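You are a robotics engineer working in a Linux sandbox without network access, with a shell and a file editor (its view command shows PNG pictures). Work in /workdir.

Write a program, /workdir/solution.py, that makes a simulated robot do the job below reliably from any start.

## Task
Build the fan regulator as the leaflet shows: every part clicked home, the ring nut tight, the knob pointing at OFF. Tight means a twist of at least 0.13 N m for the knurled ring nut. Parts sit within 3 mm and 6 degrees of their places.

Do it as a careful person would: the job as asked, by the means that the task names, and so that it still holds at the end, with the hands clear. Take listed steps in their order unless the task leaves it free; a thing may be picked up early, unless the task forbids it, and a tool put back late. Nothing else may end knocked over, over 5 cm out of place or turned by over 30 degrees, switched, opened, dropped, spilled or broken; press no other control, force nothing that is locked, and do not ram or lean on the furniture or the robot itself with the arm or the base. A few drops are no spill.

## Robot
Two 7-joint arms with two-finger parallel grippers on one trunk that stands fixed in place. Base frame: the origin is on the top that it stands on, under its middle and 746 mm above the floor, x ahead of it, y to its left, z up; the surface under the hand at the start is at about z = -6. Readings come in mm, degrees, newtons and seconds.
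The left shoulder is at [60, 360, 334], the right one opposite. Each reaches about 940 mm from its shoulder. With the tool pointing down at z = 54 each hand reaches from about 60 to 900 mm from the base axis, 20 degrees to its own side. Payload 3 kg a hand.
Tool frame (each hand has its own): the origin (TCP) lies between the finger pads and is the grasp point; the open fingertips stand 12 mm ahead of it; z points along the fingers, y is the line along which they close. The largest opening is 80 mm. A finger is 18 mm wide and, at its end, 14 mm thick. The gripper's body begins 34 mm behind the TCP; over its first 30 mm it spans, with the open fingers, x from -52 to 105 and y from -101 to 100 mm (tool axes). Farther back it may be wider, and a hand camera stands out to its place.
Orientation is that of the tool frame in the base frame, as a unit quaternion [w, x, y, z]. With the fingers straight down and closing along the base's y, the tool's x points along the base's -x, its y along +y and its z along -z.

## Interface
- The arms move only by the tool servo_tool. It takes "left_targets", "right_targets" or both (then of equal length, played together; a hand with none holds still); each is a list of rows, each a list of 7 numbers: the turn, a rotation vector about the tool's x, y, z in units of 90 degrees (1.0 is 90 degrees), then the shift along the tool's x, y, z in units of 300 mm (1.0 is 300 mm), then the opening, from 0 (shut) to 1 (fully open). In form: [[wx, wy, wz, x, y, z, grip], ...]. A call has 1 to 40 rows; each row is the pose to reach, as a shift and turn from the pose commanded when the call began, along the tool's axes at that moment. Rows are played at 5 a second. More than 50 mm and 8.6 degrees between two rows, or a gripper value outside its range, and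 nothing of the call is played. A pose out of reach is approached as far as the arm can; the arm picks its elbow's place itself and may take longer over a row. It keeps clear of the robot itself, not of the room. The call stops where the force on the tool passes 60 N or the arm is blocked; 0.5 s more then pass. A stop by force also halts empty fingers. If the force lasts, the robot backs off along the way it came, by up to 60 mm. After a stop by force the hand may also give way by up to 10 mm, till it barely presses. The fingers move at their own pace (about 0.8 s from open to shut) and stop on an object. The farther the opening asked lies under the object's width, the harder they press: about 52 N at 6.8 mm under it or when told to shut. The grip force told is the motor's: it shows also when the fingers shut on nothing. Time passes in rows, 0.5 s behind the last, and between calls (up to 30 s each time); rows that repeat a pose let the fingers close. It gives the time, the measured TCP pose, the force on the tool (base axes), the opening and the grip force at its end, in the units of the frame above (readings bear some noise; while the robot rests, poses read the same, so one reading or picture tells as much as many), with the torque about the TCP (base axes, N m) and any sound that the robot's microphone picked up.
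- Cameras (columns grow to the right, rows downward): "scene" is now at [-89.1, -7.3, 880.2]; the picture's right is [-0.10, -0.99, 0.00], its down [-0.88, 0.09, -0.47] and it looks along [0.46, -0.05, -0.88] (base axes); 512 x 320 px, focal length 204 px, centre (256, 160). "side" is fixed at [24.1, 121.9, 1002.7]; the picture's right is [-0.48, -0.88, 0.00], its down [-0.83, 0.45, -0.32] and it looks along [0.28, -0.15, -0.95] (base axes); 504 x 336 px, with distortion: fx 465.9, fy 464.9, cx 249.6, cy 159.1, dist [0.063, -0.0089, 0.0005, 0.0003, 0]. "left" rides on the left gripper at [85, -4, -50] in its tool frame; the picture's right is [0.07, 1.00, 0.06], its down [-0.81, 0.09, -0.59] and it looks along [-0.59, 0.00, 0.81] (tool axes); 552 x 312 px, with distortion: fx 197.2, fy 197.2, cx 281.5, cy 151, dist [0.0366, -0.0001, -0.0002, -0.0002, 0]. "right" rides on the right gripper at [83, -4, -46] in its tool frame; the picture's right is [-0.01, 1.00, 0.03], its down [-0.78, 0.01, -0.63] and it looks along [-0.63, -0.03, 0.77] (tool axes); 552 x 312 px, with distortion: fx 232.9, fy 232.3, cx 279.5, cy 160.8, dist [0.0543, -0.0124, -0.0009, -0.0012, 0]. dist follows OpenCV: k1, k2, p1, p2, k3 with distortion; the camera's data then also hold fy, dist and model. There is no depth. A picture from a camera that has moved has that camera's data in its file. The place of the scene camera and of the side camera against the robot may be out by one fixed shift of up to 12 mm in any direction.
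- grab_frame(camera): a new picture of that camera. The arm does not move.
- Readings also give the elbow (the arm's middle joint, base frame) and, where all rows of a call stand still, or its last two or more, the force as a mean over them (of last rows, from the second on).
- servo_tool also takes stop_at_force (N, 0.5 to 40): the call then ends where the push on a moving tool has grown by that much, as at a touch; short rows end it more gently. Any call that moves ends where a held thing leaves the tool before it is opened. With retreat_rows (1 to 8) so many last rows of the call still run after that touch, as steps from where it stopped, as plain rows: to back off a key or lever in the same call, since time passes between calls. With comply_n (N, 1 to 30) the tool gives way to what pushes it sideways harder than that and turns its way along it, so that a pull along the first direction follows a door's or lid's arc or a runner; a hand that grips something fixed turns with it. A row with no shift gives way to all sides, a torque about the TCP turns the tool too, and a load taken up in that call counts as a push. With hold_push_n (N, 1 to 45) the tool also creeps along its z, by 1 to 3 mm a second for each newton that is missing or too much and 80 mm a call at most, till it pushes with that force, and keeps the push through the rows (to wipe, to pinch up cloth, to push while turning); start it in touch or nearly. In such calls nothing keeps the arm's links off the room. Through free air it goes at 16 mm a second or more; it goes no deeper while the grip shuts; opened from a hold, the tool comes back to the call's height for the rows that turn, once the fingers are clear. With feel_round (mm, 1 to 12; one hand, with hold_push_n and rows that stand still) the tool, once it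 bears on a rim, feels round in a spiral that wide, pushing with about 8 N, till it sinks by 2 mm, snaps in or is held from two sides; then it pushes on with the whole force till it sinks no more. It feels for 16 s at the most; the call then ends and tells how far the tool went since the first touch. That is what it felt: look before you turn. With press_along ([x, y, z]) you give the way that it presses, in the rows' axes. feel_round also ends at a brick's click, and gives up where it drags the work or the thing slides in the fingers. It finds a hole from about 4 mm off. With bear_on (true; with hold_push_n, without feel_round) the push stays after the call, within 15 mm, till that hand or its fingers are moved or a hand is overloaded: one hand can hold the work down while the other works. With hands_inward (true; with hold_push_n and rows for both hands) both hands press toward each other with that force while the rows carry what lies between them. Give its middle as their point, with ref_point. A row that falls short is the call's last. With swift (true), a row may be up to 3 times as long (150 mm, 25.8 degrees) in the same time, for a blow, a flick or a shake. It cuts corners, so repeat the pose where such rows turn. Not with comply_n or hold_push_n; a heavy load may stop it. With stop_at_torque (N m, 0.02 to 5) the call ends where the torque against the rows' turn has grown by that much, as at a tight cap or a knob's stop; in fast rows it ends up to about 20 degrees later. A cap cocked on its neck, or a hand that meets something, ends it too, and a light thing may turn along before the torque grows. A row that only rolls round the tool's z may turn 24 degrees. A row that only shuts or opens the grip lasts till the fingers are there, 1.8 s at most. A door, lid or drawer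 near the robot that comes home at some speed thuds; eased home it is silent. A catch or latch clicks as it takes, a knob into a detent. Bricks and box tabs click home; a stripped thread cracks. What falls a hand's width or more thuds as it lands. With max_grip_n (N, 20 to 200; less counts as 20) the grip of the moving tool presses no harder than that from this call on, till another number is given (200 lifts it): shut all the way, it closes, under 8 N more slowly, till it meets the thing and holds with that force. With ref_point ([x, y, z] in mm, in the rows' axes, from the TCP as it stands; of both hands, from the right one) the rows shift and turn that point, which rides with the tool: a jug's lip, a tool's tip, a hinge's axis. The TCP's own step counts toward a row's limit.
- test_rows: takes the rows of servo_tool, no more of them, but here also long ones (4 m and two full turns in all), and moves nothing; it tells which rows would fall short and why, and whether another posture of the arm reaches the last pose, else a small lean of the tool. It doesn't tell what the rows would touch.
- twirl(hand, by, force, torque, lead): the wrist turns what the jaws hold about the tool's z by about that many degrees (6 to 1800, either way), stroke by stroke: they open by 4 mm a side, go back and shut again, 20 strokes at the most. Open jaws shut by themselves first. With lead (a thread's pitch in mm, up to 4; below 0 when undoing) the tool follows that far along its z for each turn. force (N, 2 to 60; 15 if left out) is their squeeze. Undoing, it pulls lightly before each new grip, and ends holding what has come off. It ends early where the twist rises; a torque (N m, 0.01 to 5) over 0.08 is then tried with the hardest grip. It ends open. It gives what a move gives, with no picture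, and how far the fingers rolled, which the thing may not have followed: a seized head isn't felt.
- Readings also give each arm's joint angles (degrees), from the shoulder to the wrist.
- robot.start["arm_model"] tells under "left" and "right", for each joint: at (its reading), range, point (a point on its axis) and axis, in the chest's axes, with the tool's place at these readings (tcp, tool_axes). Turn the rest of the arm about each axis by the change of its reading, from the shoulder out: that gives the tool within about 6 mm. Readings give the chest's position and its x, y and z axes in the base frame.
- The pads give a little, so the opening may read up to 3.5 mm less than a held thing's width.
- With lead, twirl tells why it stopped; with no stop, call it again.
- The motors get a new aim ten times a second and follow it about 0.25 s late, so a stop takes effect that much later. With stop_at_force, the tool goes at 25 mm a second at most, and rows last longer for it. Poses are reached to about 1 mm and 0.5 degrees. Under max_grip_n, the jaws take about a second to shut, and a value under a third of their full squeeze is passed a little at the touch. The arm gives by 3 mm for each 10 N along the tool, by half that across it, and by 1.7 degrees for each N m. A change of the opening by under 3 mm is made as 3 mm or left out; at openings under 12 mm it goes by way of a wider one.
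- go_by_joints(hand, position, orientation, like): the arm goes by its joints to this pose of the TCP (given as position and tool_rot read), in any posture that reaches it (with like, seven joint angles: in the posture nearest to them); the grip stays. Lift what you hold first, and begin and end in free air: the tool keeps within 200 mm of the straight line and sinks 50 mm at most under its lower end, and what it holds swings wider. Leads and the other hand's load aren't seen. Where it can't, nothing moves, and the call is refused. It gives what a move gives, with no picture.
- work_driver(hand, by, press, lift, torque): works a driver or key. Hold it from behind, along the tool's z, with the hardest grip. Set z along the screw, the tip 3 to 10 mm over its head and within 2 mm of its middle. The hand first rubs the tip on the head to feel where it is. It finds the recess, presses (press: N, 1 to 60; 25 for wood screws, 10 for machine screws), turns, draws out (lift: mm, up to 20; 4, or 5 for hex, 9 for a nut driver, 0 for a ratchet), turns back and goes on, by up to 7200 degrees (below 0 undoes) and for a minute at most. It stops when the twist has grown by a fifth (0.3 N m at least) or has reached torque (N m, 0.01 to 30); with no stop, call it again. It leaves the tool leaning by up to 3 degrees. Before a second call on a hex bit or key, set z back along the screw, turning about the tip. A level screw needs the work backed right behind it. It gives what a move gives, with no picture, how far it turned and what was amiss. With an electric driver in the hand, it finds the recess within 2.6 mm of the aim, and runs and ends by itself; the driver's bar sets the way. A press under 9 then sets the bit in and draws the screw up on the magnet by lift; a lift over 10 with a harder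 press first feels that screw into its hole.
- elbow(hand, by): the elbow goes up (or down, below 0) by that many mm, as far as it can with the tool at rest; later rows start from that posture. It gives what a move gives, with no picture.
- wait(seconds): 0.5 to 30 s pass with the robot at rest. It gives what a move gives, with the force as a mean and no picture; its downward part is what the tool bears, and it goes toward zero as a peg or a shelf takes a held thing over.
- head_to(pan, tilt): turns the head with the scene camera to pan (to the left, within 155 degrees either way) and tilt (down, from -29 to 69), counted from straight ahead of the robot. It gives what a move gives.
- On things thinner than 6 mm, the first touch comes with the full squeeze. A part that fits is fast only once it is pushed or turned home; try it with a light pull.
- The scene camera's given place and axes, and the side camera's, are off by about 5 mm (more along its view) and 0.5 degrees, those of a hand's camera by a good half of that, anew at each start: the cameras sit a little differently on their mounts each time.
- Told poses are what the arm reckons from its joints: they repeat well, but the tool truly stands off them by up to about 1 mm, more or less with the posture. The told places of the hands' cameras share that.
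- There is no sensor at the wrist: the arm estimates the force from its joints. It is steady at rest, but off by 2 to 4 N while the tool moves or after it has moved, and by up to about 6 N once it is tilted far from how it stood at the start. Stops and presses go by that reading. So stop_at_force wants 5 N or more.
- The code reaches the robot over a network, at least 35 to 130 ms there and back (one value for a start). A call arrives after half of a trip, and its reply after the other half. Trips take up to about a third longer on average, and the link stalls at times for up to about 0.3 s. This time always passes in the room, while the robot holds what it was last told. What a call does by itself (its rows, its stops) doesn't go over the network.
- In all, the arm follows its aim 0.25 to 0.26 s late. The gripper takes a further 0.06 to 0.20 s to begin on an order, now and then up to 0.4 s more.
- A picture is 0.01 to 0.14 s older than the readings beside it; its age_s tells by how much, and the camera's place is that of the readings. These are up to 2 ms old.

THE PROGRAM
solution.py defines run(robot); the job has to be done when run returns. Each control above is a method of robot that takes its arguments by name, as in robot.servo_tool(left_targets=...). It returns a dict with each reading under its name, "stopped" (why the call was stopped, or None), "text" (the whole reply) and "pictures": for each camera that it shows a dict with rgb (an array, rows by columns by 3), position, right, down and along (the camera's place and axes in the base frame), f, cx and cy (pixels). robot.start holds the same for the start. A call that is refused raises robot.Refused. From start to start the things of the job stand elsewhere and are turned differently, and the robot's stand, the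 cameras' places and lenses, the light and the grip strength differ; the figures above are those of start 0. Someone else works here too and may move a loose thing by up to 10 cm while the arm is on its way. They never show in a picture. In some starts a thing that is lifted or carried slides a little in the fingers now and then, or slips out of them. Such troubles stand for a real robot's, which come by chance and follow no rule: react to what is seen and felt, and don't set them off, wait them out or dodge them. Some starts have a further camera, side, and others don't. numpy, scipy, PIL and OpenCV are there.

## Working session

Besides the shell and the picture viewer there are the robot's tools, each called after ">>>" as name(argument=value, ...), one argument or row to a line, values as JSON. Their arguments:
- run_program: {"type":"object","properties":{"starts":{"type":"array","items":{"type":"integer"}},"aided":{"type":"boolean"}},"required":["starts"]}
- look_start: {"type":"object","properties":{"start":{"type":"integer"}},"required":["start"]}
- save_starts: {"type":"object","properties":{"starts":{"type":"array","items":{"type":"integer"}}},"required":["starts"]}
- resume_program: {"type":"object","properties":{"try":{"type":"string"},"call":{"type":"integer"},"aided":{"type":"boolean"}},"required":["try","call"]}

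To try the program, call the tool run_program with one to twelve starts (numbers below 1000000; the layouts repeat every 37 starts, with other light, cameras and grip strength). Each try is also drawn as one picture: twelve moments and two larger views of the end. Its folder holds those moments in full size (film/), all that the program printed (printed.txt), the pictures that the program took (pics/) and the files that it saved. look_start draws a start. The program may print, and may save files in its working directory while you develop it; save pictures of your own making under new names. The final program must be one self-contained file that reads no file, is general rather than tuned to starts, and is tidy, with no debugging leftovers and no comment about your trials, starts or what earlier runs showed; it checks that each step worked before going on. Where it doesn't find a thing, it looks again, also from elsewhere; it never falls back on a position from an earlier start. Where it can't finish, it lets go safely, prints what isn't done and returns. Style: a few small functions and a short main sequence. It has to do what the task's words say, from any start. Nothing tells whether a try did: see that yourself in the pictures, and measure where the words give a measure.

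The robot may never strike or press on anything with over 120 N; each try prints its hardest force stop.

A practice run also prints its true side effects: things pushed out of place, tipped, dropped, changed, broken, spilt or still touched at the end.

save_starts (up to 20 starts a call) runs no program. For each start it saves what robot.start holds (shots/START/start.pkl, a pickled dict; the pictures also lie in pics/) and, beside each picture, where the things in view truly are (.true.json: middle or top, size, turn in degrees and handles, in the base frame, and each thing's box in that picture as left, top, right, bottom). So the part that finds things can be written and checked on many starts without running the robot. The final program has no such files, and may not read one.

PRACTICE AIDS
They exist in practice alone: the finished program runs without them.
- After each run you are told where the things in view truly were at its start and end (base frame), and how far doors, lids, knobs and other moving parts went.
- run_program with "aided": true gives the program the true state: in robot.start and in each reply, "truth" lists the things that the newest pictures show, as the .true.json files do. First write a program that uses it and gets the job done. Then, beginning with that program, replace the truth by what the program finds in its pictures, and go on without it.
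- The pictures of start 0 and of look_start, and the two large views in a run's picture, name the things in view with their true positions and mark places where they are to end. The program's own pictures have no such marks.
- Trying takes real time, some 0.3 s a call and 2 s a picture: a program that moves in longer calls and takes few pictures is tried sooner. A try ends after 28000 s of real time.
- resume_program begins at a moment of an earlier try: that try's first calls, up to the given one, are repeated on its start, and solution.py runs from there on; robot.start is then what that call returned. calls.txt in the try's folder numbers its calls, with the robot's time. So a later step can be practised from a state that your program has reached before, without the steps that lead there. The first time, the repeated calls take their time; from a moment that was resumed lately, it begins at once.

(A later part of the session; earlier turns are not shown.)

```bash
cd /workdir/dev && ls && wc -l *.py && cat mkd.sh && cat a_core.py
```

```text
__pycache__
a_core.py
b_fit.py
bad.sh
c1.py
c10.py
c11.py
c12.py
c13.py
c2.py
c3.py
c4.py
c5.py
c6.py
c7.py
c8.py
c9.py
c_kit.py
d_move.py
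data.py
dbg.py
e1.py
e2.py
e3.py
e_see.py
ed.py
f_plan.py
fake.py
g_bench.py
h1.py
h2.py
h3.py
h_work.py
l1.py
lg.sh
lib0.py
m.png
m2.png
meas.py
mk.sh
mkd.sh
mont.py
n1.py
old
only_nut.py
p1.py
p2.py
p3.py
p4.py
p5.py
p6.py
p7.py
p8.py
rb.py
resume.txt
smoke.py
sp.sh
st.py
t1.py
tru.py
undef.py
util.py
v1.py
v2.py
v3.py
w1.py
w2.py
w3.py
w4.py
w5.py
   298 a_core.py
   229 b_fit.py
    32 c1.py
    12 c10.py
    19 c11.py
    20 c12.py
    12 c13.py
    17 c2.py
    13 c3.py
    10 c4.py
    14 c5.py
    10 c6.py
    41 c7.py
    15 c8.py
    30 c9.py
    92 c_kit.py
   133 d_move.py
    13 data.py
    43 dbg.py
   295 e1.py
    33 e2.py
   109 e3.py
   237 e_see.py
     4 ed.py
   171 f_plan.py
     5 fake.py
   147 g_bench.py
    15 h1.py
    30 h2.py
    16 h3.py
   337 h_work.py
     5 l1.py
    38 lib0.py
    30 meas.py
    10 mont.py
    11 n1.py
     8 only_nut.py
    41 p1.py
     9 p2.py
    12 p3.py
    12 p4.py
     6 p5.py
    16 p6.py
    11 p7.py
    11 p8.py
    24 rb.py
    34 smoke.py
    17 st.py
     7 t1.py
    10 tru.py
    12 undef.py
    35 util.py
     5 v1.py
     6 v2.py
    13 v3.py
    14 w1.py
     9 w2.py
    25 w3.py
    29 w4.py
    26 w5.py
  2938 total
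#!/bin/bash
cd /workdir/dev; cat a_core.py b_fit.py c_kit.py d_move.py e_see.py f_plan.py g_bench.py h_work.py dbg.py > /workdir/solution.py; python undef.py /workdir/solution.py
"""Builds the fan regulator as its leaflet shows.

The hands' cameras find each part by its colour and measure it by fitting its shape to
several pictures. Parts that lie on a side are stood up on the mat, then each is set in its
place and pressed home. Lengths are in mm, angles in degrees, poses are 4 x 4 matrices.
"""
import collections
import contextlib
import copy
import functools
import itertools
import re

import cv2
import numpy as np
from scipy.spatial.transform import Rotation

X, Y, Z = np.eye(3)
log = print  # DEBUG


class Failed(Exception):
    """A step did not work."""


def best(options):
    """Of pairs of a score and an option, the option that scores highest."""
    return max(options, key=lambda pair: pair[0])[1]


# ---------------------------------------------------------------- geometry

def shift(*offset):
    pose = np.eye(4)
    pose[:3, 3] = offset[0] if len(offset) == 1 else offset
    return pose


def turn(rotvec):
    pose = np.eye(4)
    pose[:3, :3] = cv2.Rodrigues(np.radians(np.asarray(rotvec, float)))[0]
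    return pose


def rotvec_of(pose):
    return Rotation.from_matrix(pose[:3, :3]).as_rotvec(degrees=True)


def placed(pose, position):
    """The pose's orientation at another position."""
    return shift(np.asarray(position) - pose[:3, 3]) @ pose


def apply(pose, points):
    return np.asarray(points) @ pose[:3, :3].T + pose[:3, 3]


inv = np.linalg.inv
norm = np.linalg.norm


def unit(v):
    return v / (norm(v, axis=-1, keepdims=True) + 1e-12)


def wrap(angle, about=0.0):
    return (angle - about + 180.0) % 360.0 - 180.0 + about


def bearing(v):
    return np.degrees(np.arctan2(v[1], v[0]))


def angle_between(a, b):
    return np.degrees(np.arccos(np.clip(unit(a) @ unit(b), -1, 1)))


def swing(a, b):
    """The shortest turn that takes direction a to b, as a rotation vector."""
    return unit(np.cross(a, b)) * angle_between(a, b)


def are_near(a, b, mm, degrees):
    return norm(a[:3, 3] - b[:3, 3]) < mm and norm(rotvec_of(inv(a) @ b)) < degrees


def difference(a, b):
    """The shift and the turn from pose a to b, along the outer axes."""
    return np.r_[b[:3, 3] - a[:3, 3], rotvec_of(b @ inv(a))]


def hand_pose(position, yaw, tilt=0.0):
    """Fingers down, the camera looking along yaw; a positive tilt raises the camera."""
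    return shift(position) @ turn(yaw * Z) @ turn((tilt + 180) * Y)


def line(start, goal, step=40.0, share=1.0):
    """Poses from start to goal, or over a share of that way, close enough together to be rows."""
    way, spin = goal[:3, 3] - start[:3, 3], rotvec_of(inv(start) @ goal)
    count = int(max(norm(way) / step, norm(spin) / 7.5)) + 1
    return [shift(way * t) @ start @ turn(spin * t) for t in np.linspace(0, share, count + 1)[1:]]


def through(start, waypoints):
    return [pose for a, b in zip([start] + waypoints, waypoints) for pose in line(a, b)]


# ---------------------------------------------------------------- arms

class View:
    """A picture of a hand's camera, with the tool's pose at that moment."""

    def __init__(self, picture, tool, arm):
        self.tool, self.arm, self.width = tool, arm, arm.width
        self.rgb = np.asarray(picture["rgb"], np.float32)
        self.focal = np.array([picture["f"], picture.get("fy", picture["f"])])
        self.centre = np.array([picture["cx"], picture["cy"]]) - 0.5
        self.dist = np.asarray(picture.get("dist", np.zeros(5)), float)

    @property
    def camera(self):
        return self.tool @ self.arm.mount

    def project(self, points):
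        local = apply(inv(self.camera), points)
        depth = np.maximum(local[..., 2], 1.0)
        x, y = np.clip(local[..., 0] / depth, -2, 2), np.clip(local[..., 1] / depth, -1.2, 1.2)
        k1, k2, p1, p2, k3 = self.dist
        r2 = np.minimum(x * x + y * y, 1.3 * np.sum((self.centre / self.focal) ** 2))
        radial = 1 + r2 * (k1 + r2 * (k2 + r2 * k3))
        bent = [x * radial + 2 * p1 * x * y + p2 * (r2 + 2 * x * x),
                y * radial + 2 * p2 * x * y + p1 * (r2 + 2 * y * y)]
        return np.stack(bent, -1) * self.focal + self.centre

    def rays(self, pixels):
        flat = (np.asarray(pixels, float).reshape(-1, 1, 2) - self.centre) / self.focal
        flat = cv2.undistortPoints(flat, np.eye(3), self.dist)[:, 0]
        return unit(np.c_[flat, np.ones(len(flat))]) @ self.camera[:3, :3].T

    def on_plane(self, pixels, height):
        rays, eye = self.rays(pixels), self.camera[:3, 3]
        return eye + rays * ((height - eye[2]) / np.minimum(rays[:, 2:], -1e-3))


def camera_pose(picture):
    pose = shift(picture["position"])
    pose[:3, :3] = np.array([picture["right"], picture["down"], picture["along"]]).T
    return pose


class Arm:
    EASY_JOINTS = np.array([[-100, -45, -1, 60, -60, 10, -175], [100, 60, 1, 160, 60, 140, 85]])
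    LAST_JOINTS = np.array([[-150, -70, -2, 32, -115, -25, -203], [150, 90, 2, 173, 115, 170, 113]])

    def __init__(self, robot, side, sounds):
        self.robot, self.side, self.sounds = robot, side, sounds
        self.sign = 1 if side == "left" else -1
        model, chest = robot.start["arm_model"][side], robot.start["chest position"]
        self.links = list(zip(np.add(model["point"], chest), np.array(model["axis"]), model["at"]))
        self.shoulder = self.links[0][0]
        self.opening, self.load = 80.0, None
        self.note(robot.start)
        self.first_pose = self.pose
        self.mount = self.told_mount = inv(self.pose) @ camera_pose(robot.start["pictures"][side])

    def call(self, control, **arguments):
        try:
            return self.note(getattr(self.robot, control)(**arguments))
        except self.robot.Refused as refusal:
            raise Failed(f"the robot refused a call ({refusal})") from refusal

    def note(self, reply):
        w, x, y, z = reply[self.side + "_tool_rot"]
        self.pose = shift(reply[self.side + "_position"])
        self.pose[:3, :3] = Rotation.from_quat([x, y, z, w]).as_matrix()
        self.width = reply[self.side + "_width"]
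        self.force = np.array(reply[self.side + "_contact_force"])
        self.joints = np.array(reply[self.side + "_joint angles"])
        self.elbow = np.array(reply[self.side + "_elbow"])
        self.sounds += re.findall(r"\w+", str(reply.get("heard") or ""))
        self.reply = reply  # DEBUG
        return reply

    @property
    def position(self):
        return self.pose[:3, 3]

    def look(self):
        reply = self.robot.grab_frame(camera=self.side)
        picture = reply["pictures"][self.side]
        return View(picture, camera_pose(picture) @ inv(self.told_mount), self)

    def rows(self, poses):
        rows, spin = [], np.zeros(3)
        for step in inv(self.pose) @ np.array(poses):
            short = rotvec_of(step)
            spin = min(short, short - 360 * unit(short), key=lambda option: norm(option - spin))
            rows.append(np.r_[spin / 90, step[:3, 3] / 300, self.opening / 80].tolist())
        return {self.side + "_targets": rows}

    def play(self, poses, **options):
        """Runs through the poses; tells whether something stopped the arm."""
        for first in range(0, len(poses), 30):
            batch = line(self.pose, poses[first]) + poses[first + 1:first + 30]
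            if self.call("servo_tool", **self.rows(batch[:40]), **options)["stopped"]:
                return True
        return False

    def is_at(self, pose, mm, degrees):
        return are_near(self.pose, pose, mm, degrees)

    def move(self, goal, step=40.0, **options):
        return self.play(line(self.pose, goal, step), **options)

    def settle(self, goal):
        """Takes out what is left of the way to the goal, bit by bit because short moves overshoot."""
        for _ in range(4):
            if not self.is_at(goal, 0.5, 0.5):
                self.play(line(self.pose, goal, share=0.6))

    def wait(self):
        self.call("wait", seconds=0.5)

    def set_opening(self, opening, **options):
        self.opening = float(np.clip(opening, 0, 80))
        self.play([self.pose], **options)

    def can_follow(self, poses):
        poses = poses[::-(len(poses) // 40 + 1)][::-1]
        try:
            reply = self.robot.test_rows(**self.rows(poses))
        except self.robot.Refused as refusal:
            log("   refused", refusal)  # DEBUG
            return False
        if "fall short" in reply["text"]: log("   short", self.side, poses[-1][:3, 3], self.posture(poses[-1]), len(poses), reply["text"].split("(")[1][:70])  # DEBUG
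        return "fall short" not in reply["text"]

    def raise_elbow(self):
        """The elbow drifts sideways as the wrist turns; this brings it up again."""
        out = apply(self.pose, -150 * Z) - self.shoulder
        if abs(unit(np.cross(out, Z)) @ (self.elbow - self.shoulder)) > 90:
            self.call("elbow", hand=self.side, by=150)

    def forward(self, joints):
        """The tool's pose at these joint angles, how it moves with each of them, and the elbow's place."""
        pose, points, axes = np.eye(4), [], []
        for (point, axis, first), angle in zip(self.links, joints):
            points.append(apply(pose, point))
            axes.append(pose[:3, :3] @ axis)
            pose = pose @ shift(point) @ turn((angle - first) * axis) @ shift(-point)
        pose = pose @ self.first_pose
        return pose, np.c_[np.radians(np.cross(axes, pose[:3, 3] - points)), axes].T, points[3]

    def step_toward(self, joints, pose, moving=1):
        """The least turn of the moving joints that takes the tool toward the pose, and how far off it was."""
        reached, slopes, _ = self.forward(joints)
        slopes, error = slopes * moving, difference(reached, pose)
        step = np.linalg.solve(slopes.T @ slopes + 1e-3 * np.eye(7), slopes.T @ error)
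        return step * 30 / max(abs(step).max(), 30), norm(error)

    def postures_along(self, poses):
        """The joint angles that the arm will pick by itself as it runs through the poses."""
        joints = self.joints
        for pose in np.repeat(poses, 2, 0):
            joints = joints + self.step_toward(joints, pose)[0]
            yield joints

    def posture(self, pose):
        """The joint angles that reach the pose with the elbow up, or None."""
        heading = bearing(apply(pose, -150 * Z) - self.shoulder)
        yaw = bearing(-(turn(swing(pose[:3, 2], -Z)) @ pose)[:3, 0])
        joints = np.array([-self.sign * heading, 25, 0, 120, 0, 45, self.sign * (yaw - heading)])
        for _ in range(14):
            step, error = self.step_toward(joints, pose, np.arange(7) != 2)
            if error < 0.3:
                return np.r_[joints[:6], wrap(joints[6], -45)]
            joints = joints + step
        return None

    def strain(self, pose):
        """Zero for an easy pose, about one at a joint's limit, infinite beyond."""
        joints = self.posture(pose)
        if joints is None:
            return np.inf
        used = np.maximum((joints - self.EASY_JOINTS) / (self.LAST_JOINTS - self.EASY_JOINTS), 0)
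        return np.sum(used ** 2) if used.max() < 1 else np.inf

    def sweep(self, start, goal):
        """Poses from start to goal with the joints turning evenly, so that none runs into a limit."""
        first, last = self.posture(start), self.posture(goal)
        if first is None or last is None:
            return line(start, goal)
        fine = [self.forward(joints)[0] for joints in np.linspace(first, last, int(abs(last - first).max() / 1.5) + 2)]
        poses = [start]
        for pose, beyond in zip(fine, fine[1:]):
            if len(line(poses[-1], beyond)) > 1:
                poses.append(pose)
        return poses[1:] + [goal]
```

```bash
cd /workdir/dev && cat b_fit.py c_kit.py
```

```text
# ---------------------------------------------------------------- shapes

def outline(width, depth, radius=0.0, x=0.0, y=0.0):
    """The corners of a rectangle with rounded corners, anticlockwise."""
    steps = np.linspace(0, 90, 7 if radius > 5 else 4) if radius else np.zeros(1)
    steps = steps[:-1] if 2 * radius == width else steps
    corners = []
    for quarter, signs in enumerate([(1, 1), (-1, 1), (-1, -1), (1, -1)]):
        arc = np.radians(90 * quarter + steps)
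        middle = np.multiply(signs, [width / 2 - radius, depth / 2 - radius]) + [x, y]
        corners.append(middle + radius * np.c_[np.cos(arc), np.sin(arc)])
    return np.vstack(corners)


def circle(diameter, x=0.0, y=0.0):
    return outline(diameter, diameter, diameter / 2, x, y)


def ring(corners, height):
    return np.c_[corners, np.full(len(corners), height)]


def rim_edges(corners, face, sides, spacing):
    """Edge samples round a rim: point, direction, both faces' normals, whether it is sharp."""
    steps = np.roll(corners, -1, 0) - corners
    run = np.r_[0, np.cumsum(norm(steps, axis=1))]
    count = max(int(run[-1] / spacing), 8)
    for along in (np.arange(count) + 0.5) * run[-1] / count:
        i = np.searchsorted(run, along) - 1
        if len(corners) > 4 or min(along - run[i], run[i + 1] - along) > 0.8:
            yield np.r_[corners[i] + unit(steps[i]) * (along - run[i]), unit(steps[i]), face, sides[i], 1]


def upright_edges(lower, upper, sides, spacing):
    count = int(norm(upper[0] - lower[0]) / spacing)
    for (i, rise), k in itertools.product(enumerate(upper - lower), range(count)):
        yield np.r_[lower[i] + rise * (k + 0.5) / count, unit(rise), sides[i - 1], sides[i], len(lower) == 4]


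class Shape:
    """Upright convex solids (outline, bottom, top, optional taper) and lines (outline, height) on top faces."""

    def __init__(self, solids, lines=(), spacing=1.5):
        self.edges, self.hulls, self.corners = [], [], []
        for solid in solids:
            self.add(spacing, *solid)
        for corners, height in lines:
            self.edges += rim_edges(ring(corners, height), Z, [Z] * len(corners), spacing)
        self.edges = np.array(self.edges)
        self.low, self.high = np.vstack(self.corners).min(0), np.vstack(self.corners).max(0)

    def add(self, spacing, corners, bottom, top, taper=1.0):
        lower, upper = ring(corners, bottom), ring(taper * corners, top)
        sides = unit(np.cross(np.roll(lower, -1, 0) - lower, upper - lower))
        self.edges += [*rim_edges(upper, Z, sides, spacing), *rim_edges(lower, -Z, sides, spacing),
                       *upright_edges(lower, upper, sides, spacing)]
        self.hulls.append((np.vstack([sides, Z, -Z]), np.r_[np.sum(sides * lower, 1), top, -bottom]))
        self.corners.append(np.vstack([lower, upper]))

    def distance(self, points):
        """Roughly how far each point is outside the shape."""
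        return np.min([(points @ normals.T - offsets).max(-1) for normals, offsets in self.hulls], 0)

    def hides(self, eye, points, margin):
        """Which points the shape, grown by the margin, hides from the eye."""
        hidden = np.zeros(len(points), bool)
        for normals, offsets in self.hulls:
            rate = (points - eye) @ normals.T + 1e-9
            reach = (offsets + margin - normals @ eye) / rate
            hidden |= np.where(rate < 0, reach, 0).max(1) < np.where(rate > 0, reach, 1).min(1)
        return hidden

    def seen_edges(self, eye):
        """The edge samples that show from the eye, and which of them lie on the silhouette."""
        points, sight = self.edges[:, :3], unit(eye - self.edges[:, :3])
        first, second = (np.sum(sight * self.edges[:, k:k + 3], 1) for k in (6, 9))
        outer = (first > 0) != (second > 0)
        seen = outer | (np.minimum(first, second) > 0.2) & (self.edges[:, 12] > 0)
        seen[seen] = ~self.hides(eye, points[seen], -0.1)
        return self.edges[seen], outer[seen]


class Thing:
    """A shape at a pose and a scale."""

    def __init__(self, shape, pose, scale=1.0):
        self.shape, self.pose, self.scale = shape, pose, scale

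    def at(self, pose):
        return Thing(self.shape, pose, self.scale)

    def like(self, shape):
        return Thing(shape, self.pose, self.scale)

    @property
    def position(self):
        return self.pose[:3, 3]

    def outer(self, points):
        return apply(self.pose, np.multiply(points, self.scale))

    def inner(self, points):
        return apply(inv(self.pose), points) / self.scale

    def frame(self, *offset):
        """The pose at a point of the shape."""
        return placed(self.pose, self.outer(np.hstack(offset)))

    def corners(self):
        return self.outer(np.vstack(self.shape.corners))

    def distance(self, points):
        return self.shape.distance(self.inner(points)) * self.scale

    def hides(self, eye, points, margin=1.0):
        return self.shape.hides(self.inner(eye), self.inner(points), margin)


FINGER = Shape([(outline(18, 14, y=7), -6, 12), (outline(20, 13, y=14), -16, -6),
                (outline(21, 18, y=18), -36, -16)], spacing=3)


def fingers(tool, width):
    return [Thing(FINGER, tool @ turn(flip * Z) @ shift(width / 2 * Y)) for flip in (0, 180)]


# ---------------------------------------------------------------- fitting shapes to pictures

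def sample(image, pixels):
    flat = np.asarray(pixels, np.float32).reshape(-1, pixels.shape[-2], 2)
    values = cv2.remap(image, flat, None, cv2.INTER_LINEAR, borderMode=cv2.BORDER_REPLICATE)
    return values.reshape(pixels.shape[:-1] + image.shape[2:])


def in_sight(view, points, others=()):
    """Which points are in the picture and not behind the fingers or other things."""
    pixels = view.project(points)
    seen = np.all((pixels > 4) & (pixels < np.array(view.rgb.shape[1::-1]) - 5), 1)
    for thing in [*fingers(view.tool, view.width), *others]:
        seen[seen] = ~thing.hides(view.camera[:3, 3], points[seen])
    return seen


def edge_normals(view, thing, edges):
    """Where the edge samples fall in the picture, and the directions across them there."""
    pixels = view.project(thing.outer(edges[:, :3]))
    along = unit(view.project(thing.outer(edges[:, :3] + 0.5 * edges[:, 3:6])) - pixels)
    return pixels, along[:, ::-1] * [1, -1]


def contrast_of(step):
    """The size of a step in colour, a change of hue counting for more than one of brightness."""
    return norm(step - 0.5 * step.mean(-1, keepdims=True), axis=-1)


def slid(view, pixels, normals, reach):
    """The edge samples shifted and enlarged together, within reach, to lie best on the picture's edges."""
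    spread = pixels - pixels.mean(0)
    ways = np.stack([0 * pixels + [1, 0], 0 * pixels + [0, 1], spread / max(abs(spread).max(), 8 * reach)], -1)
    amounts = np.array(list(itertools.product(np.linspace(-reach, reach, 11), repeat=3)))
    some = slice(None, None, len(pixels) // 200 + 1)
    places, across = pixels[some] + np.moveaxis(ways[some] @ amounts.T, -1, 0), normals[some] * max(reach / 7, 1)
    step = sample(view.rgb, places + across) - sample(view.rgb, places - across)
    return pixels + ways @ amounts[np.argmax(np.sqrt(contrast_of(step)).sum(1))]


def match_edges(view, thing, reach, others):
    """For each edge sample in sight: its point, the picture's edge within reach of it, its normal and contrast."""
    edges, _ = thing.shape.seen_edges(thing.inner(view.camera[:3, 3]))
    edges = edges[in_sight(view, thing.outer(edges[:, :3]), others)]
    pixels, normals = edge_normals(view, thing, edges)
    if not len(edges):
        return edges[:, :3], pixels, normals, np.zeros(0)
    if reach > 4:
        pixels, reach = slid(view, pixels, normals, reach), 2.5
    offsets = np.arange(-reach - 1.25, reach + 1.26, 0.25)
    lines = pixels[:, None] + offsets[:, None] * normals[:, None]
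    beside = (normals[:, ::-1] * [1, -1])[:, None]
    profile = sum(sample(view.rgb, lines + k * beside) for k in (-1, 0, 1)) / 3
    contrast, offsets = cv2.GaussianBlur(contrast_of(profile[:, 6:] - profile[:, :-6]), (5, 1), 1.2), offsets[3:-3]
    before, middle, after = contrast[:, :-2], contrast[:, 1:-1], contrast[:, 2:]
    peaks = np.where((middle >= before) & (middle > after), middle, 0)
    best = np.arange(len(edges)), np.argmax(peaks * np.exp(-(offsets[1:-1] / reach) ** 2), 1)
    fine = (after[best] - before[best]) / np.maximum(2 * middle[best] - before[best] - after[best], 1e-3)
    offset = offsets[1:-1][best[1]] + 0.125 * np.clip(fine, -1, 1)
    return edges[:, :3], pixels + offset[:, None] * normals, normals, peaks[best]


def nudged(pose, change):
    """The pose shifted and turned about its own origin, both along the outer axes."""
    return placed(turn(change[3:6]) @ pose, pose[:3, 3] + change[:3])


def fit(thing, views, slack, reaches=(4, 3, 2, 1.5, 1.5), others=()):
    """Moves a thing onto its edges in the views; gives it and the share of its edges that were found.

    The slack tells how far each of these may be off: position (3), turn (3), and optionally
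    scale (1) and the camera's position (3) and turn (3) on the hand, which is then corrected.
    """
    slack = np.r_[slack, np.zeros(13 - len(slack))]
    arm, mount, state = views[0].arm, views[0].arm.mount, np.zeros(13)

    def changed(state):
        change = state * slack
        arm.mount = nudged(mount, change[7:])
        return Thing(thing.shape, nudged(thing.pose, change), thing.scale + change[6])

    def misses(state):
        moved = changed(state)
        return np.concatenate([np.sum((view.project(moved.outer(points)) - found) * normals, 1)
                               for view, (points, found, normals, _) in zip(views, matches)])

    for reach in reaches:
        moved = changed(state)
        matches = [match_edges(view, moved, reach, others) for view in views]
        trust = np.clip(np.concatenate([match[3] for match in matches]) / 12, 0, 1) ** 2
        miss = misses(state)
        slopes = np.stack([(misses(state + 0.01 * axis) - miss) / 0.01 if free else 0 * miss
                           for axis, free in zip(np.eye(13), slack)], 1)
        step = np.zeros(13)
        for _ in range(6):
            weighted = slopes.T * trust / (1 + ((miss + slopes @ step) / (0.3 * reach)) ** 2)
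            step = -np.linalg.solve(weighted @ slopes + np.eye(13), weighted @ miss + state)
        state = state + step
    found = np.sqrt(trust) * np.exp(-(misses(state) / 0.8) ** 2)
    fit.debug = misses(state), trust, matches  # DEBUG
    return changed(state), found.sum() / max(len(found), 20)



# ---------------------------------------------------------------- the kit
# Sizes are nominal; the kit's true scale is measured. The nest's frame has its origin on the
# mat under the base's middle, x along the base to the robot's right and y toward the leaflet.

class Part:
    """A part of the kit.

    The seat is its place in the nest's frame, and free is how much of its foot the fingers
    must leave free there. Its outline looks the same after each of the turns; its marks
    (middle, half breadth, half length) then tell which way round it is.
    """

    def __init__(self, name, colours, shape, seat, free, turns=(), marks=(), lead=12):
        self.name, self.colours, self.shape, self.free, self.lead = name, colours, shape, free, lead
        self.seat, self.marks = np.array(seat, float), np.array(marks)
        self.round = len(shape.corners[0]) == 48
        self.size = np.ptp(shape.corners[0], axis=0)
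        self.small = self.size.max() < 40
        self.middle = self.size[2] / 2 * Z
        self.turns = np.array([shift(self.middle) @ pose @ shift(-self.middle) for pose in turns])


def spins(count):
    return [turn(360 * k / count * Z) for k in range(count)]


def block(name, colour, size, x, marks=None):
    """A block for a pocket of the board. Unless it has other marks, labels lie near its top."""
    width, depth, height = size
    labels = [((side * width / 2, 0, height - 5), 3.2 * Z, -6 * side * Y) for side in (1, -1)]
    return Part(name, [colour], Shape([(outline(width, depth), 0, height)], spacing=1.2),
                (x, 0, 14), 7.5, FLIPS, marks or labels)


FLIPS = [np.eye(4), turn(180 * X)]

# A colour: hue and how far off it may be, least and most saturation, least and most lightness.
ANY = (-9, 9)
GREEN, BLUE = (170, 40, 0.2, 9, *ANY), (245, 30, 0.33, 9, *ANY)
YELLOW, BRASS = (80, 17, 0.5, 9, -0.6, 9), (77, 15, 0.45, 9, *ANY)
RED, BROWN, MAROON = (25, 29, 0.4, 9, *ANY), (42, 25, 0.22, 1.2, -9, 0.4), (15, 30, 0.12, 0.9, -9, 0.4)
WHITE, BLACK, GLARE = (0, 180, 0, 0.42, -0.1, 9), (0, 180, 0, 0.28, -9, 0.2), (0, 180, 0, 0.8, 0.35, 9)

POCKETS = [(-45, 10, 22), (-27, 12, 27), (0, 26, 30), (24, 8, 18), (36.5, 9, 32), (50, 10, 20)]
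BOARD = Part("circuit board", [GREEN], Shape(
    [(outline(116, 48, 2), 0, 6)],
    [(outline(w + 0.3, d + 0.3, x=x), 6) for x, w, d in POCKETS] + [(circle(4, x, 19), 6) for x in (-50, 50)],
    spacing=2), (0, 0, 12), 0.6, spins(2), [((x, 19, 6), 3 * Y, -4 * X) for x in (-50, 50)])
SWITCH = Part("rotary switch", [BROWN, BRASS], Shape(
    [(outline(26, 30), 0, 18), (circle(9), 18, 37), (circle(6), 37, 51)]), (0, 0, 14), 7.5)
LARGE = block("large capacitor", YELLOW, (11.6, 26.6, 19), -27)
MEDIUM = block("medium capacitor", BLUE, (9.6, 21.6, 17), -45)
SMALL = block("small capacitor", RED, (7.6, 17.6, 15), 24)
RESISTOR = block("ceramic resistor", WHITE, (9, 32, 16), 36.5)
TERMINAL = block("terminal block", GREEN, (10, 20, 15), 50, [(15.3 * Z, 3.2 * X, 7 * Y)])
COVER = Part("cover", [WHITE], Shape(
    [(outline(128, 58, 4), 0, 30), (circle(3.5, -20, -20), 30, 33)], [(circle(10.5), 30)],
    spacing=2), (0, 0, 8.3), 16, spins(2), [((-20, -20, 31), 5 * X, 4 * Y)], lead=33)
DIAL = Part("dial plate", [MAROON], Shape(
    [(outline(54, 54, 5), 0, 4)], [(circle(10), 4), (circle(4, -20, -20), 4)]),
    (0, 0, 38.6), 0.5, spins(4), [((0, 20.5, 4), 4 * Y, -7 * X), ((-20, -20, 4), 3 * X, 3 * Y)], lead=32)
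NUT = Part("ring nut", [BRASS], Shape([(circle(23.6), 0, 7)], [(circle(10), 6.8)], spacing=1.2), 
           (0, 0, 43), 1.2, lead=28)
KNOB = Part("knob", [BLACK], Shape([(circle(30), 0, 18, 0.94)], [(outline(2.4, 11.6, y=7.1), 18.2)]),
            (0, 0, 52.7), 2, [flip @ spin for flip in FLIPS for spin in spins(48)], [((0, 7.2, 18.2), 3.6 * X, 4 * Y)], lead=17)
PARTS = [BOARD, SWITCH, SMALL, MEDIUM, LARGE, TERMINAL, RESISTOR, COVER, DIAL, NUT, KNOB]

SIDES = list(itertools.product((1, -1), (1, -1)))
NEST = Shape([(outline(128, 58, 4), 0, 8), (outline(120.5, 51.5, 2), 8, 12)]
             + [(circle(3.5, x, 19), 12, 19.3) for x in (-50, 50)]
             + [(outline(32, 9.6, y=35.1 * v), 0, 6.2) for v in (1, -1)]
             + [(outline(9.6, 14.6, x=70.2 * u), 0, 6.2) for u in (1, -1)]
             + [(outline(9.6, 24.5, x=70.2 * u, y=27.65 * v), 0, 6.2) for u, v in SIDES]
             + [(outline(24.6, 9.6, x=62.7 * u, y=35.1 * v), 0, 6.2) for u, v in SIDES], spacing=2.5)
MAT = Shape([(outline(700, 250, y=-10), -12, 0)], spacing=8)
RESTS = Shape([(outline(8, 56, x=x, y=40), 0, 12) for x in (-245, -185)]
              + [(outline(30, 30, x=285, y=52), 0, 12)], spacing=500)
TABLE = Shape([(outline(4000, 4000), -500, -12)], spacing=500)
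HEADROOM = Shape([(outline(4000, 4000), -500, 45)], spacing=500)
WALLS = Shape([(outline(400, 4000, x=x), 0, 2000) for x in (-920, 920)] + [(outline(4000, 400, y=610), 0, 2000)],
              spacing=500)
LEAFLET = Shape([(outline(420, 297, y=148.5), -3, 0)], spacing=8)
LEAFLET_ROOM = Shape([(outline(430, 320, y=148.5), -160, 3)], spacing=500)
LEAFLET_LEAN = 60.0

# The robot's trunk and the room that it keeps round its arms' feet, in the base frame; and their flat plates.
STAND = Shape([(circle(120), -20, 20), (circle(80), 0, 900)]
              + [(circle(178, 60, 360 * v), 0, 450) for v in (1, -1)]
              + [(circle(198, 60, 360 * v), 40, 85) for v in (1, -1)], spacing=500)
PLATES = Shape([(outline(259, 190, x=29.5, y=355 * v), -20, 0) for v in (1, -1)], spacing=500)
```

```bash
cd /workdir/dev && cat d_move.py e_see.py
```

```text
# ---------------------------------------------------------------- moving about

def box_points(low, high, spacing):
    """Points over the surface of a box."""
    axes = [np.linspace(a, b, int(np.ceil((b - a) / spacing)) + 1) for a, b in zip(low, high)]
    points = np.stack(np.meshgrid(*axes), -1).reshape(-1, 3)
    return points[np.any((points == low) | (points == high), 1)]


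FINGER_POINTS = np.vstack([box_points(c.min(0), c.max(0), 3.6) for c in FINGER.corners])
BODY_POINTS = np.vstack([box_points([-24, -103, -60], [24, 103, -32], 12),
                         box_points([-34, -103, -100], [34, 103, -70], 30),
                         box_points([-52.5, -20, -80], [-24, 20, -45], 12),
                         *[np.c_[circle(124)[::2], np.full(12, z)] for z in range(-105, -300, -45)]])
CAMERA_POINTS = box_points([-24, -16, -28], [24, 16, 1], 10)


def hand_points(arm, tool, opening):
    return np.vstack([finger.outer(FINGER_POINTS) for finger in fingers(tool, opening)]
                     + [apply(tool, BODY_POINTS), apply(tool @ arm.mount, CAMERA_POINTS)])


def is_clear(points, obstacles, margin):
    for thing in obstacles:
        local = thing.inner(points)
        near = (local > thing.shape.low - margin) & (local < thing.shape.high + margin)
        near = near[:, 0] & near[:, 1] & near[:, 2]
        if near.any() and thing.shape.distance(local[near]).min() < margin:
            return False
    return True


def raised(pose, height):
    return shift(max(height - pose[2, 3], 0) * Z) @ pose


def routes(arm, goal, obstacles):
    """Clear ways to the goal: up, across and down, the shortest first."""
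    hub = hand_pose([370, 200 * arm.sign, 0], -35 * arm.sign)
    for lift, stops in [(0, []), (40, []), (90, []), (90, [hub]), (200, []), (200, [hub]), (330, [hub])]:
        height = min(arm.position[2], goal[2, 3], 150) + lift
        corners = [raised(pose, height) for pose in [arm.pose, *stops, goal]]
        across = [pose for a, b in zip(corners, corners[1:]) for pose in arm.sweep(a, b)]
        if all(is_clear(swept_points(arm, pose), obstacles, 9) for pose in across[:-1]):
            yield through(arm.pose, [corners[0], *across, goal])


def swept_points(arm, tool):
    points = hand_points(arm, tool, max(arm.width, arm.opening))
    return np.vstack([points, apply(tool, arm.load.outer(arm.load.shape.edges[::3, :3]))]) if arm.load else points


def suits_elbow(arm, path, walls):
    """Whether the elbow stays up and off the walls along the path."""
    postures = np.array(list(arm.postures_along(path)))
    elbows = np.array([arm.forward(joints)[2] for joints in postures[::2]])
    return (abs(postures[:, 2]).max() < max(abs(arm.joints[2]) + 20, 80)
            and all(wall.distance(elbows).min() > min(wall.distance(elbows[0]) - 5, 135) for wall in walls))


def travel(bench, arm, goal, onward=()):
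    """Takes the hand to the goal if it can get there and on through the onward poses."""
    arm.raise_elbow()
    for path in itertools.islice(routes(arm, goal, bench.airspace()), 4):
        whole = path + through(goal, list(onward))
        if not suits_elbow(arm, whole, bench.walls): log("   ELBOW", arm.side, arm.joints, goal[:3, 3], arm.posture(goal), list(arm.postures_along(whole))[-1].round())  # DEBUG
        if suits_elbow(arm, whole, bench.walls) and arm.can_follow(whole):
            if arm.play(path):
                log("   stopped", arm.reply["stopped"][:120], arm.position, arm.joints)  # DEBUG
                raise Failed("the arm was stopped on its way")
            if arm.is_at(goal, 15, 8) and not arm.is_at(goal, 1.5, 1):
                arm.wait()
                arm.settle(goal)
            if not arm.is_at(goal, 5, 3): log("   travel missed", arm.side, goal[:3, 3], arm.position, arm.joints, arm.reply["stopped"])  # DEBUG
            return arm.is_at(goal, 5, 3)
    return False


PARKED = [10, -2, 0, 48, 0, 134, 10]


def park(bench, arm):
    """Raises the arm high above everything, where it can untwist without swinging."""
    home = arm.forward(PARKED)[0]
    if not arm.is_at(home, 50, 3) and not travel(bench, arm, shift(-40 * Z) @ home):
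        log("   PARK BY JOINTS", arm.side, arm.position, arm.joints)  # DEBUG
        arm.move(raised(arm.pose, 300))
    if abs(arm.joints - PARKED).max() > 20:
        before = arm.joints  # DEBUG
        arm.call("go_by_joints", hand=arm.side, position=home[:3, 3].tolist(), orientation=[0, 0, 1, 0], like=PARKED)
        log("   untwist", arm.side, before.round(), "UNWIND ODD %s" % arm.joints if abs(arm.joints - PARKED).max() > 8 else "")  # DEBUG


Viewpoint = collections.namedtuple("Viewpoint", "cost arm pose sight wrist")


def viewpoints(arm, target, ceiling):
    """Poses above the ceiling from which the hand's camera sees the target."""
    inward = unit(np.cross(target - arm.shoulder, Z))
    points = hand_points(arm, np.eye(4), 80)
    for yaw, lean, tilt in itertools.product(range(0, 360, 30), (0, -20, -40, 20), (0, 25)):
        pose = shift(target) @ turn(lean * inward) @ hand_pose([0, 0, 0], yaw, tilt) @ shift(-arm.mount[:3, 3])
        sight = (pose @ turn(-(34 + tilt / 3) * Y))[:3, 2]
        distance = max((apply(pose, points)[:, 2].min() - ceiling) / sight[2], 135)
        pose = shift(-distance * sight) @ pose
        strain = arm.strain(pose) if distance < 240 and sight[2] < -0.55 else np.inf
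        if strain < 1.5:
            yield Viewpoint(strain + (abs(lean) + tilt + distance) / 100, arm, pose, sight, arm.posture(pose)[6])


def look_around(bench, arms, target, count=3):
    """Pictures of the target from different sides."""
    obstacles, views, taken = bench.obstacles(), [], []
    tall = [thing for thing in obstacles if thing.distance(target) > 8]
    options = [option for arm in arms for option in viewpoints(arm, target, bench.ceiling(target))
               if not any(thing.hides(target - 150 * option.sight, np.array([target]), 5)[0] for thing in tall)
               and is_clear(hand_points(arm, option.pose, 80), obstacles, 10)]

    def cost(option):
        likeness = sum(max(1 - angle_between(option.sight, sight) / 50, 0) for sight in taken)
        return option.cost + 2.5 * likeness + abs(option.wrist - option.arm.joints[6]) / 600 + 2 * (option.arm is not bench.active)

    for _ in range(min(len(options), 25)):
        options.sort(key=cost)
        option = options.pop(0)
        option.arm.opening = 80
        if bench.go(option.arm, option.pose):
            views.append(option.arm.look())
            taken.append(option.sight)
        if len(views) == count:
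            break
    return views


# ---------------------------------------------------------------- finding things by colour

def tones(view):
    """Per pixel: red against green, yellow against blue, and lightness, all as logarithms."""
    logs = np.log(cv2.GaussianBlur(view.rgb, (0, 0), 0.8) + 10)
    return logs @ np.array([[1, -1, 0], [0.5, 0.5, -1], [1 / 3] * 3], np.float32).T


def has_colour(tone, colour):
    hue, spread, palest, deepest, darkest, lightest = colour
    depth = np.hypot(tone[..., 0], tone[..., 1])
    return ((abs(wrap(bearing(tone.T).T - hue)) <= spread) & (depth >= palest) & (depth < deepest)
            & (tone[..., 2] > darkest) & (tone[..., 2] < lightest))


def strangeness(tone, usual):
    """How many standard deviations each pixel is from most of the usual ones."""
    middle, spread = np.median(usual, 0), np.diag([0.03, 0.05, 0.3]) ** 2
    for _ in range(3):
        off = usual - middle
        off = off[np.sum(off @ inv(spread) * off, 1) < 9]
        spread = off.T @ off / (len(off) + 1) + np.diag([0.012, 0.018, 0.15]) ** 2
    return norm((tone - middle) @ np.linalg.cholesky(inv(spread)).astype(np.float32), axis=-1)


class Sight:
    """A view, with how much each pixel stands out from the mat or the table behind it."""

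    def __init__(self, view, nest, clutter):
        self.view, self.tone, self.maps = view, tones(view), {}
        size, eye = view.rgb.shape[1::-1], view.camera[:3, 3]
        pixels = np.stack(np.meshgrid(*[np.arange(1, n, 3) for n in size]), -1)
        top, ground = (view.on_plane(pixels, nest.outer(depth * Z)[2]) for depth in (-0.2, -12))

        def region(flags):
            return cv2.resize(flags.reshape(pixels.shape[:2]).astype(np.uint8), size)

        mat, slab = nest.like(MAT).distance(top) < 0, nest.like(MAT).hides(eye, ground, 0)
        busy = np.any([thing.hides(eye, ground, 3) for thing in clutter], 0)
        hand = np.any([finger.hides(eye, ground) for finger in fingers(view.tool, view.width)], 0)
        self.seen, self.standout = 1 - region(hand), 1 - 0.3 * region(busy).astype(np.float32)
        level = np.median(self.tone[::4, ::4, 2])
        for surface in (mat, slab & ~mat, ~slab):
            area = region(surface & ~busy & ~hand)
            usual = self.tone[area > 0]
            if len(usual) > 300:
                near = cv2.dilate(area, np.ones((7, 7))) > 0
                odd = strangeness(self.tone[near], usual[::len(usual) // 3000 + 1])
                self.standout[near] = np.clip((odd - 2.5) / 2, 0, self.standout[near])
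        self.standout = cv2.dilate(cv2.erode(self.standout, np.ones((5, 5))), np.ones((3, 3)))
        self.tone[..., 2] -= level

    def evidence(self, colour, points):
        """From 1 where the picture shows a thing of this colour at a point to -1 where not; 0 where it can't tell."""
        if colour not in self.maps:
            votes = (2 * has_colour(self.tone, colour) * self.standout - 1) * self.seen
            if colour is BRASS:
                votes[(votes < 0) & has_colour(self.tone, GLARE) & (self.standout > 0.9)] = 0
            self.maps[colour] = np.pad(votes[1:-1, 1:-1], 1).astype(np.float32)
        return sample(self.maps[colour], self.view.project(points))


CELL = 3.0
GROUND = np.stack(np.meshgrid(np.arange(30, 620, CELL), np.arange(-600, 680, CELL), [0]), -1)[:, :, 0]


def coolness(views, points):
    """How much bluer than wood the points look in the views; zero where they aren't seen."""
    total, count = 0, 0.1
    for view in views:
        seen = in_sight(view, points.reshape(-1, 3)).reshape(points.shape[:-1])
        total, count = total + seen * sample(0.3 - tones(view)[..., :2].sum(-1), view.project(points)), count + seen
    return total / count


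def find_mat(views):
    """The mat, as the bluest rectangle of its size in the views, and how well its edges fit."""
    ground, options = cv2.blur(coolness(views, GROUND), (11, 11)), []
    for yaw in range(-120, -59, 2):
        corners = apply(turn(yaw * Z), 0.96 * MAT.corners[0][:4])[:, :2] / CELL + 125
        rectangle = cv2.fillConvexPoly(np.zeros((251, 251)), np.round(corners).astype(np.int32), 1)
        score = cv2.filter2D(ground, -1, rectangle, borderType=cv2.BORDER_CONSTANT)
        options.append((score.max(), shift(GROUND.reshape(-1, 3)[score.argmax()]) @ turn(yaw * Z)))
    return fit(Thing(MAT, best(options), 0.96), views, [20, 20, 20, 0, 0, 3, 0.05], (16, 8, 4, 4, 3))


def find_leaflet(views, nest):
    """The leaflet, as the sheet that leans behind the mat, and how well its edges fit."""
    guesses = [Thing(LEAFLET, nest.frame(x, 162, -7) @ turn(LEAFLET_LEAN * X)) for x in range(-160, 161, 4)]
    feet = np.array([guess.outer(np.mgrid[-210:211:4, 8:40:4, :1].T.reshape(-1, 3)) for guess in guesses])
    return fit(guesses[coolness(views, feet).sum(1).argmax()], views, [10, 10, 0, 0, 0, 4], (12, 6, 3, 2))


def likely_places(part, sights, nest):
    """Scores and places of the patches that have the part's colour and size."""
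    places = GROUND + (nest.position[2] + part.size.min() - 4) * Z
    votes = np.array([sight.evidence(part.colours[0], places) for sight in sights])
    shown = np.maximum(votes, 0).sum(0) / (np.sum(votes != 0, 0) + 0.3)
    radius = np.sqrt(np.prod(np.sort(part.size)[1:]) / np.pi) / CELL
    score = cv2.GaussianBlur(shown, (0, 0), 0.6 * radius) - cv2.GaussianBlur(shown, (0, 0), 1.5 * radius)
    peaks = (score == cv2.dilate(score, np.ones((9, 9)))) & (score > 0.12)
    return zip(score[peaks], places[peaks])


CUBE = np.vstack([np.roll([[side, a, b] for a in np.linspace(-5, 5, 6) / 6 for b in np.linspace(-5, 5, 6) / 6], k, 1)
                  for side in (1, -1) for k in range(3)])


def patches(part):
    """For each coloured solid of the part: its colour, points over its surface, and their areas as vectors."""
    for colour, corners, (normals, offsets) in zip(part.colours, part.shape.corners, part.shape.hulls):
        middle, half = corners.mean(0), np.ptp(corners, axis=0) / 2
        planes = normals / (offsets - normals @ middle)[:, None]
        depths = CUBE * half @ planes.T
        reach = 1 / depths.max(1, keepdims=True)
        yield colour, middle + CUBE * half * reach, planes[depths.argmax(1)] * reach ** 3 * half.prod() / 9


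def covered(part, sights, bench, turns, places):
    """Rests the part at these turns and places; tells the areas of its colour that it then covers, less all others."""
    def outer(points):
        return places[:, None] + (points - part.middle) * bench.nest.scale @ turns.transpose(0, 2, 1)

    rim = outer(np.vstack([*part.shape.corners, part.shape.edges[::len(part.shape.edges) // (50 if part.small else 150), :3]]))
    places[:, 2] += (bench.floor(rim) - rim[..., 2]).max(1)
    total = 0
    for (colour, points, areas), sight in itertools.product(patches(part), sights):
        facing = np.maximum((unit(sight.view.camera[:3, 3] - places)[:, None] @ turns)[:, 0] @ areas.T, 0)
        total += np.sum(facing * sight.evidence(colour, outer(points)), 1)
    return total


def likely_poses(part, sights, bench, place, flat, random):
    """Different poses near the place that match the part's colour best, lying flat or leaning anyhow."""
    tips = [0, 90 * X, 90 * Y][:(2 if part.round else 3) if part.small else 1]
    turns = np.array([(turn(yaw * Z) @ turn(tip + (not flat) * random.normal(0, 25 if part.small else 5, 3)))[:3, :3]
                      for tip in tips for yaw in range(0, 360, 40)])
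    seeds, places = np.arange(len(turns)), np.tile(place, (len(turns), 1))
    for stride in 0.75 ** np.arange(10):
        steps = stride * random.normal(size=(len(seeds), 9, 6)) * (np.arange(9) > 0)[:, None]
        spins = Rotation.from_rotvec(steps[..., 3:].reshape(-1, 3) * [not flat, not flat, 1] * 0.3).as_matrix()
        turns = spins @ np.repeat(turns, 9, 0)
        places = (places[:, None] + steps[..., :3] * (3 + part.size.max() / 8)).reshape(-1, 3)
        scores = covered(part, sights, bench, turns, places)
        winners = 9 * seeds + scores.reshape(-1, 9).argmax(1)
        turns, places, scores = turns[winners], places[winners], scores[winners]
    things = []
    for seed in np.argsort(-scores):
        pose = shift(places[seed])
        pose[:3, :3] = turns[seed]
        thing = Thing(part.shape, pose @ shift(-part.middle * bench.nest.scale), bench.nest.scale)
        if scores[seed] > 0.75 * scores.max() and all(other.distance(thing.corners()).max() > 2 for other in things):
            thing.score = scores[seed]  # DEBUG
            things.append(thing)
    return things[:4]


MARK = np.array(list(itertools.product([1], np.linspace(-1, 1, 9), np.linspace(-1, 1, 15))))


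def the_right_way_round(part, thing, views, others):
    """The part turned so that its marks lie where the pictures show them, or else where none can see them."""
    if not len(part.marks):
        return thing
    poses, score = thing.pose @ np.diag([thing.scale] * 3 + [1]) @ part.turns, 0
    for mark, view in itertools.product(part.marks, views):
        points = (MARK @ mark) @ poses[:, :3, :3].transpose(0, 2, 1) + poses[:, None, :3, 3]
        middles, normals = points.mean(1), unit(poses[:, :3, :3] @ np.cross(*mark[1:]))
        facing = np.sum(unit(view.camera[:3, 3] - middles) * normals, 1) * in_sight(view, middles, others)
        colours = sample(view.rgb, view.project(points)) + 10
        plain = np.median(colours, 1, keepdims=True)
        contrast = np.average(norm(colours - plain, axis=2) / norm(plain, axis=2), 1, np.exp(-4 * MARK[:, 1] ** 2))
        score += np.clip(facing - 0.2, 0, 0.4) * (contrast - 0.1)
    the_right_way_round.debug = score  # DEBUG
    pose = poses[score.argmax()]
    pose[:3, :3] /= thing.scale
    return thing.at(pose)


def levelled(part, thing):
    """The part lying flat on its nearest face, and how far it had to tip for that."""
    axes = thing.pose[:3, 2 if part.round else 0:3].T
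    tip, middle = swing(best((axis[2], axis) for axis in [*axes, *-axes]), Z), thing.outer(part.middle)
    return thing.at(shift(middle) @ turn(tip) @ shift(-middle) @ thing.pose), norm(tip)


def refined(part, thing, views, others):
    """The part fitted to its edges from a near guess, and how well it fits; lying flat counts for a little."""
    for reaches in ((4, 3, 2), (2, 2)):
        thing, quality = fit(the_right_way_round(part, thing, views, others), views, [3, 3, 1, 8, 8, 10], reaches, others)
    flat, tip = levelled(part, thing)
    flat, flat_quality = fit(flat, views, [2, 2, 1, 0, 0, 5], (3, 2, 1.5), others) if tip < 12 else (None, -1)
    return (flat, flat_quality) if flat_quality > quality - (0.15 if tip < 6.5 else 0.06) else (thing, quality - 0.06)


def measure(part, sights, bench, place, rounds=4):
    """The part as it lies near the place, and how well it fits there."""
    sights = [sight for sight in sights if in_sight(sight.view, np.array([place]))[0]]
    views, random, options = [sight.view for sight in sights], np.random.default_rng(0), [(None, 0)]
    for count in range(rounds * bool(sights)):
        options += [refined(part, guess, views, bench.screens(part))
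                    for guess in likely_poses(part, sights, bench, place, count == 0, random)]
        if max(quality for _, quality in options) > 0.75 - 0.1 * count:
            break
    measure.debug = options  # DEBUG
    return max(options, key=lambda option: option[1])


def agreement(part, thing, sights, others=()):
    """From 1 where the pictures show the part's colour all over it to -1 where they show none of it."""
    _, points, _ = next(patches(part))
    points = thing.outer(0.8 * points + 0.2 * part.middle)
    votes = np.array([sight.evidence(part.colours[0], points) * in_sight(sight.view, points, others) for sight in sights])
    return votes.sum() / max(np.count_nonzero(votes), len(points) / 2)


def plausibility(part, place, bench):
    """One for a place on or beside the mat; less far from it, over another thing, or where a close look failed."""
    beyond = bench.nest.like(MAT).distance(place) - 75
    over = any(thing.hides(place + 99 * Z, np.array([place - 99 * Z]))[0] for thing in bench.screens(part)[1:])
    doubts = sum(doubted is part and norm(place - there) < 20 for doubted, there in bench.doubts)
    return np.exp(-max(beyond, 0) / 50) * 0.3 ** over * 0.5 ** doubts


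def search(part, sights, bench):
    """The likeliest of the things that look like the part in the pictures, or None."""
    places = [(score * plausibility(part, place, bench), place) for score, place in likely_places(part, sights, bench.nest)]
    options = [(0.02, None)]
    for _, place in sorted(places, key=lambda pair: -pair[0])[:4]:
        thing, quality = measure(part, sights, bench, place, rounds=2)
        if thing:
            options.append((quality * agreement(part, thing, sights, bench.screens(part))
                            * plausibility(part, thing.outer(part.middle), bench), thing))
    search.debug = options  # DEBUG
    return best(options)
```

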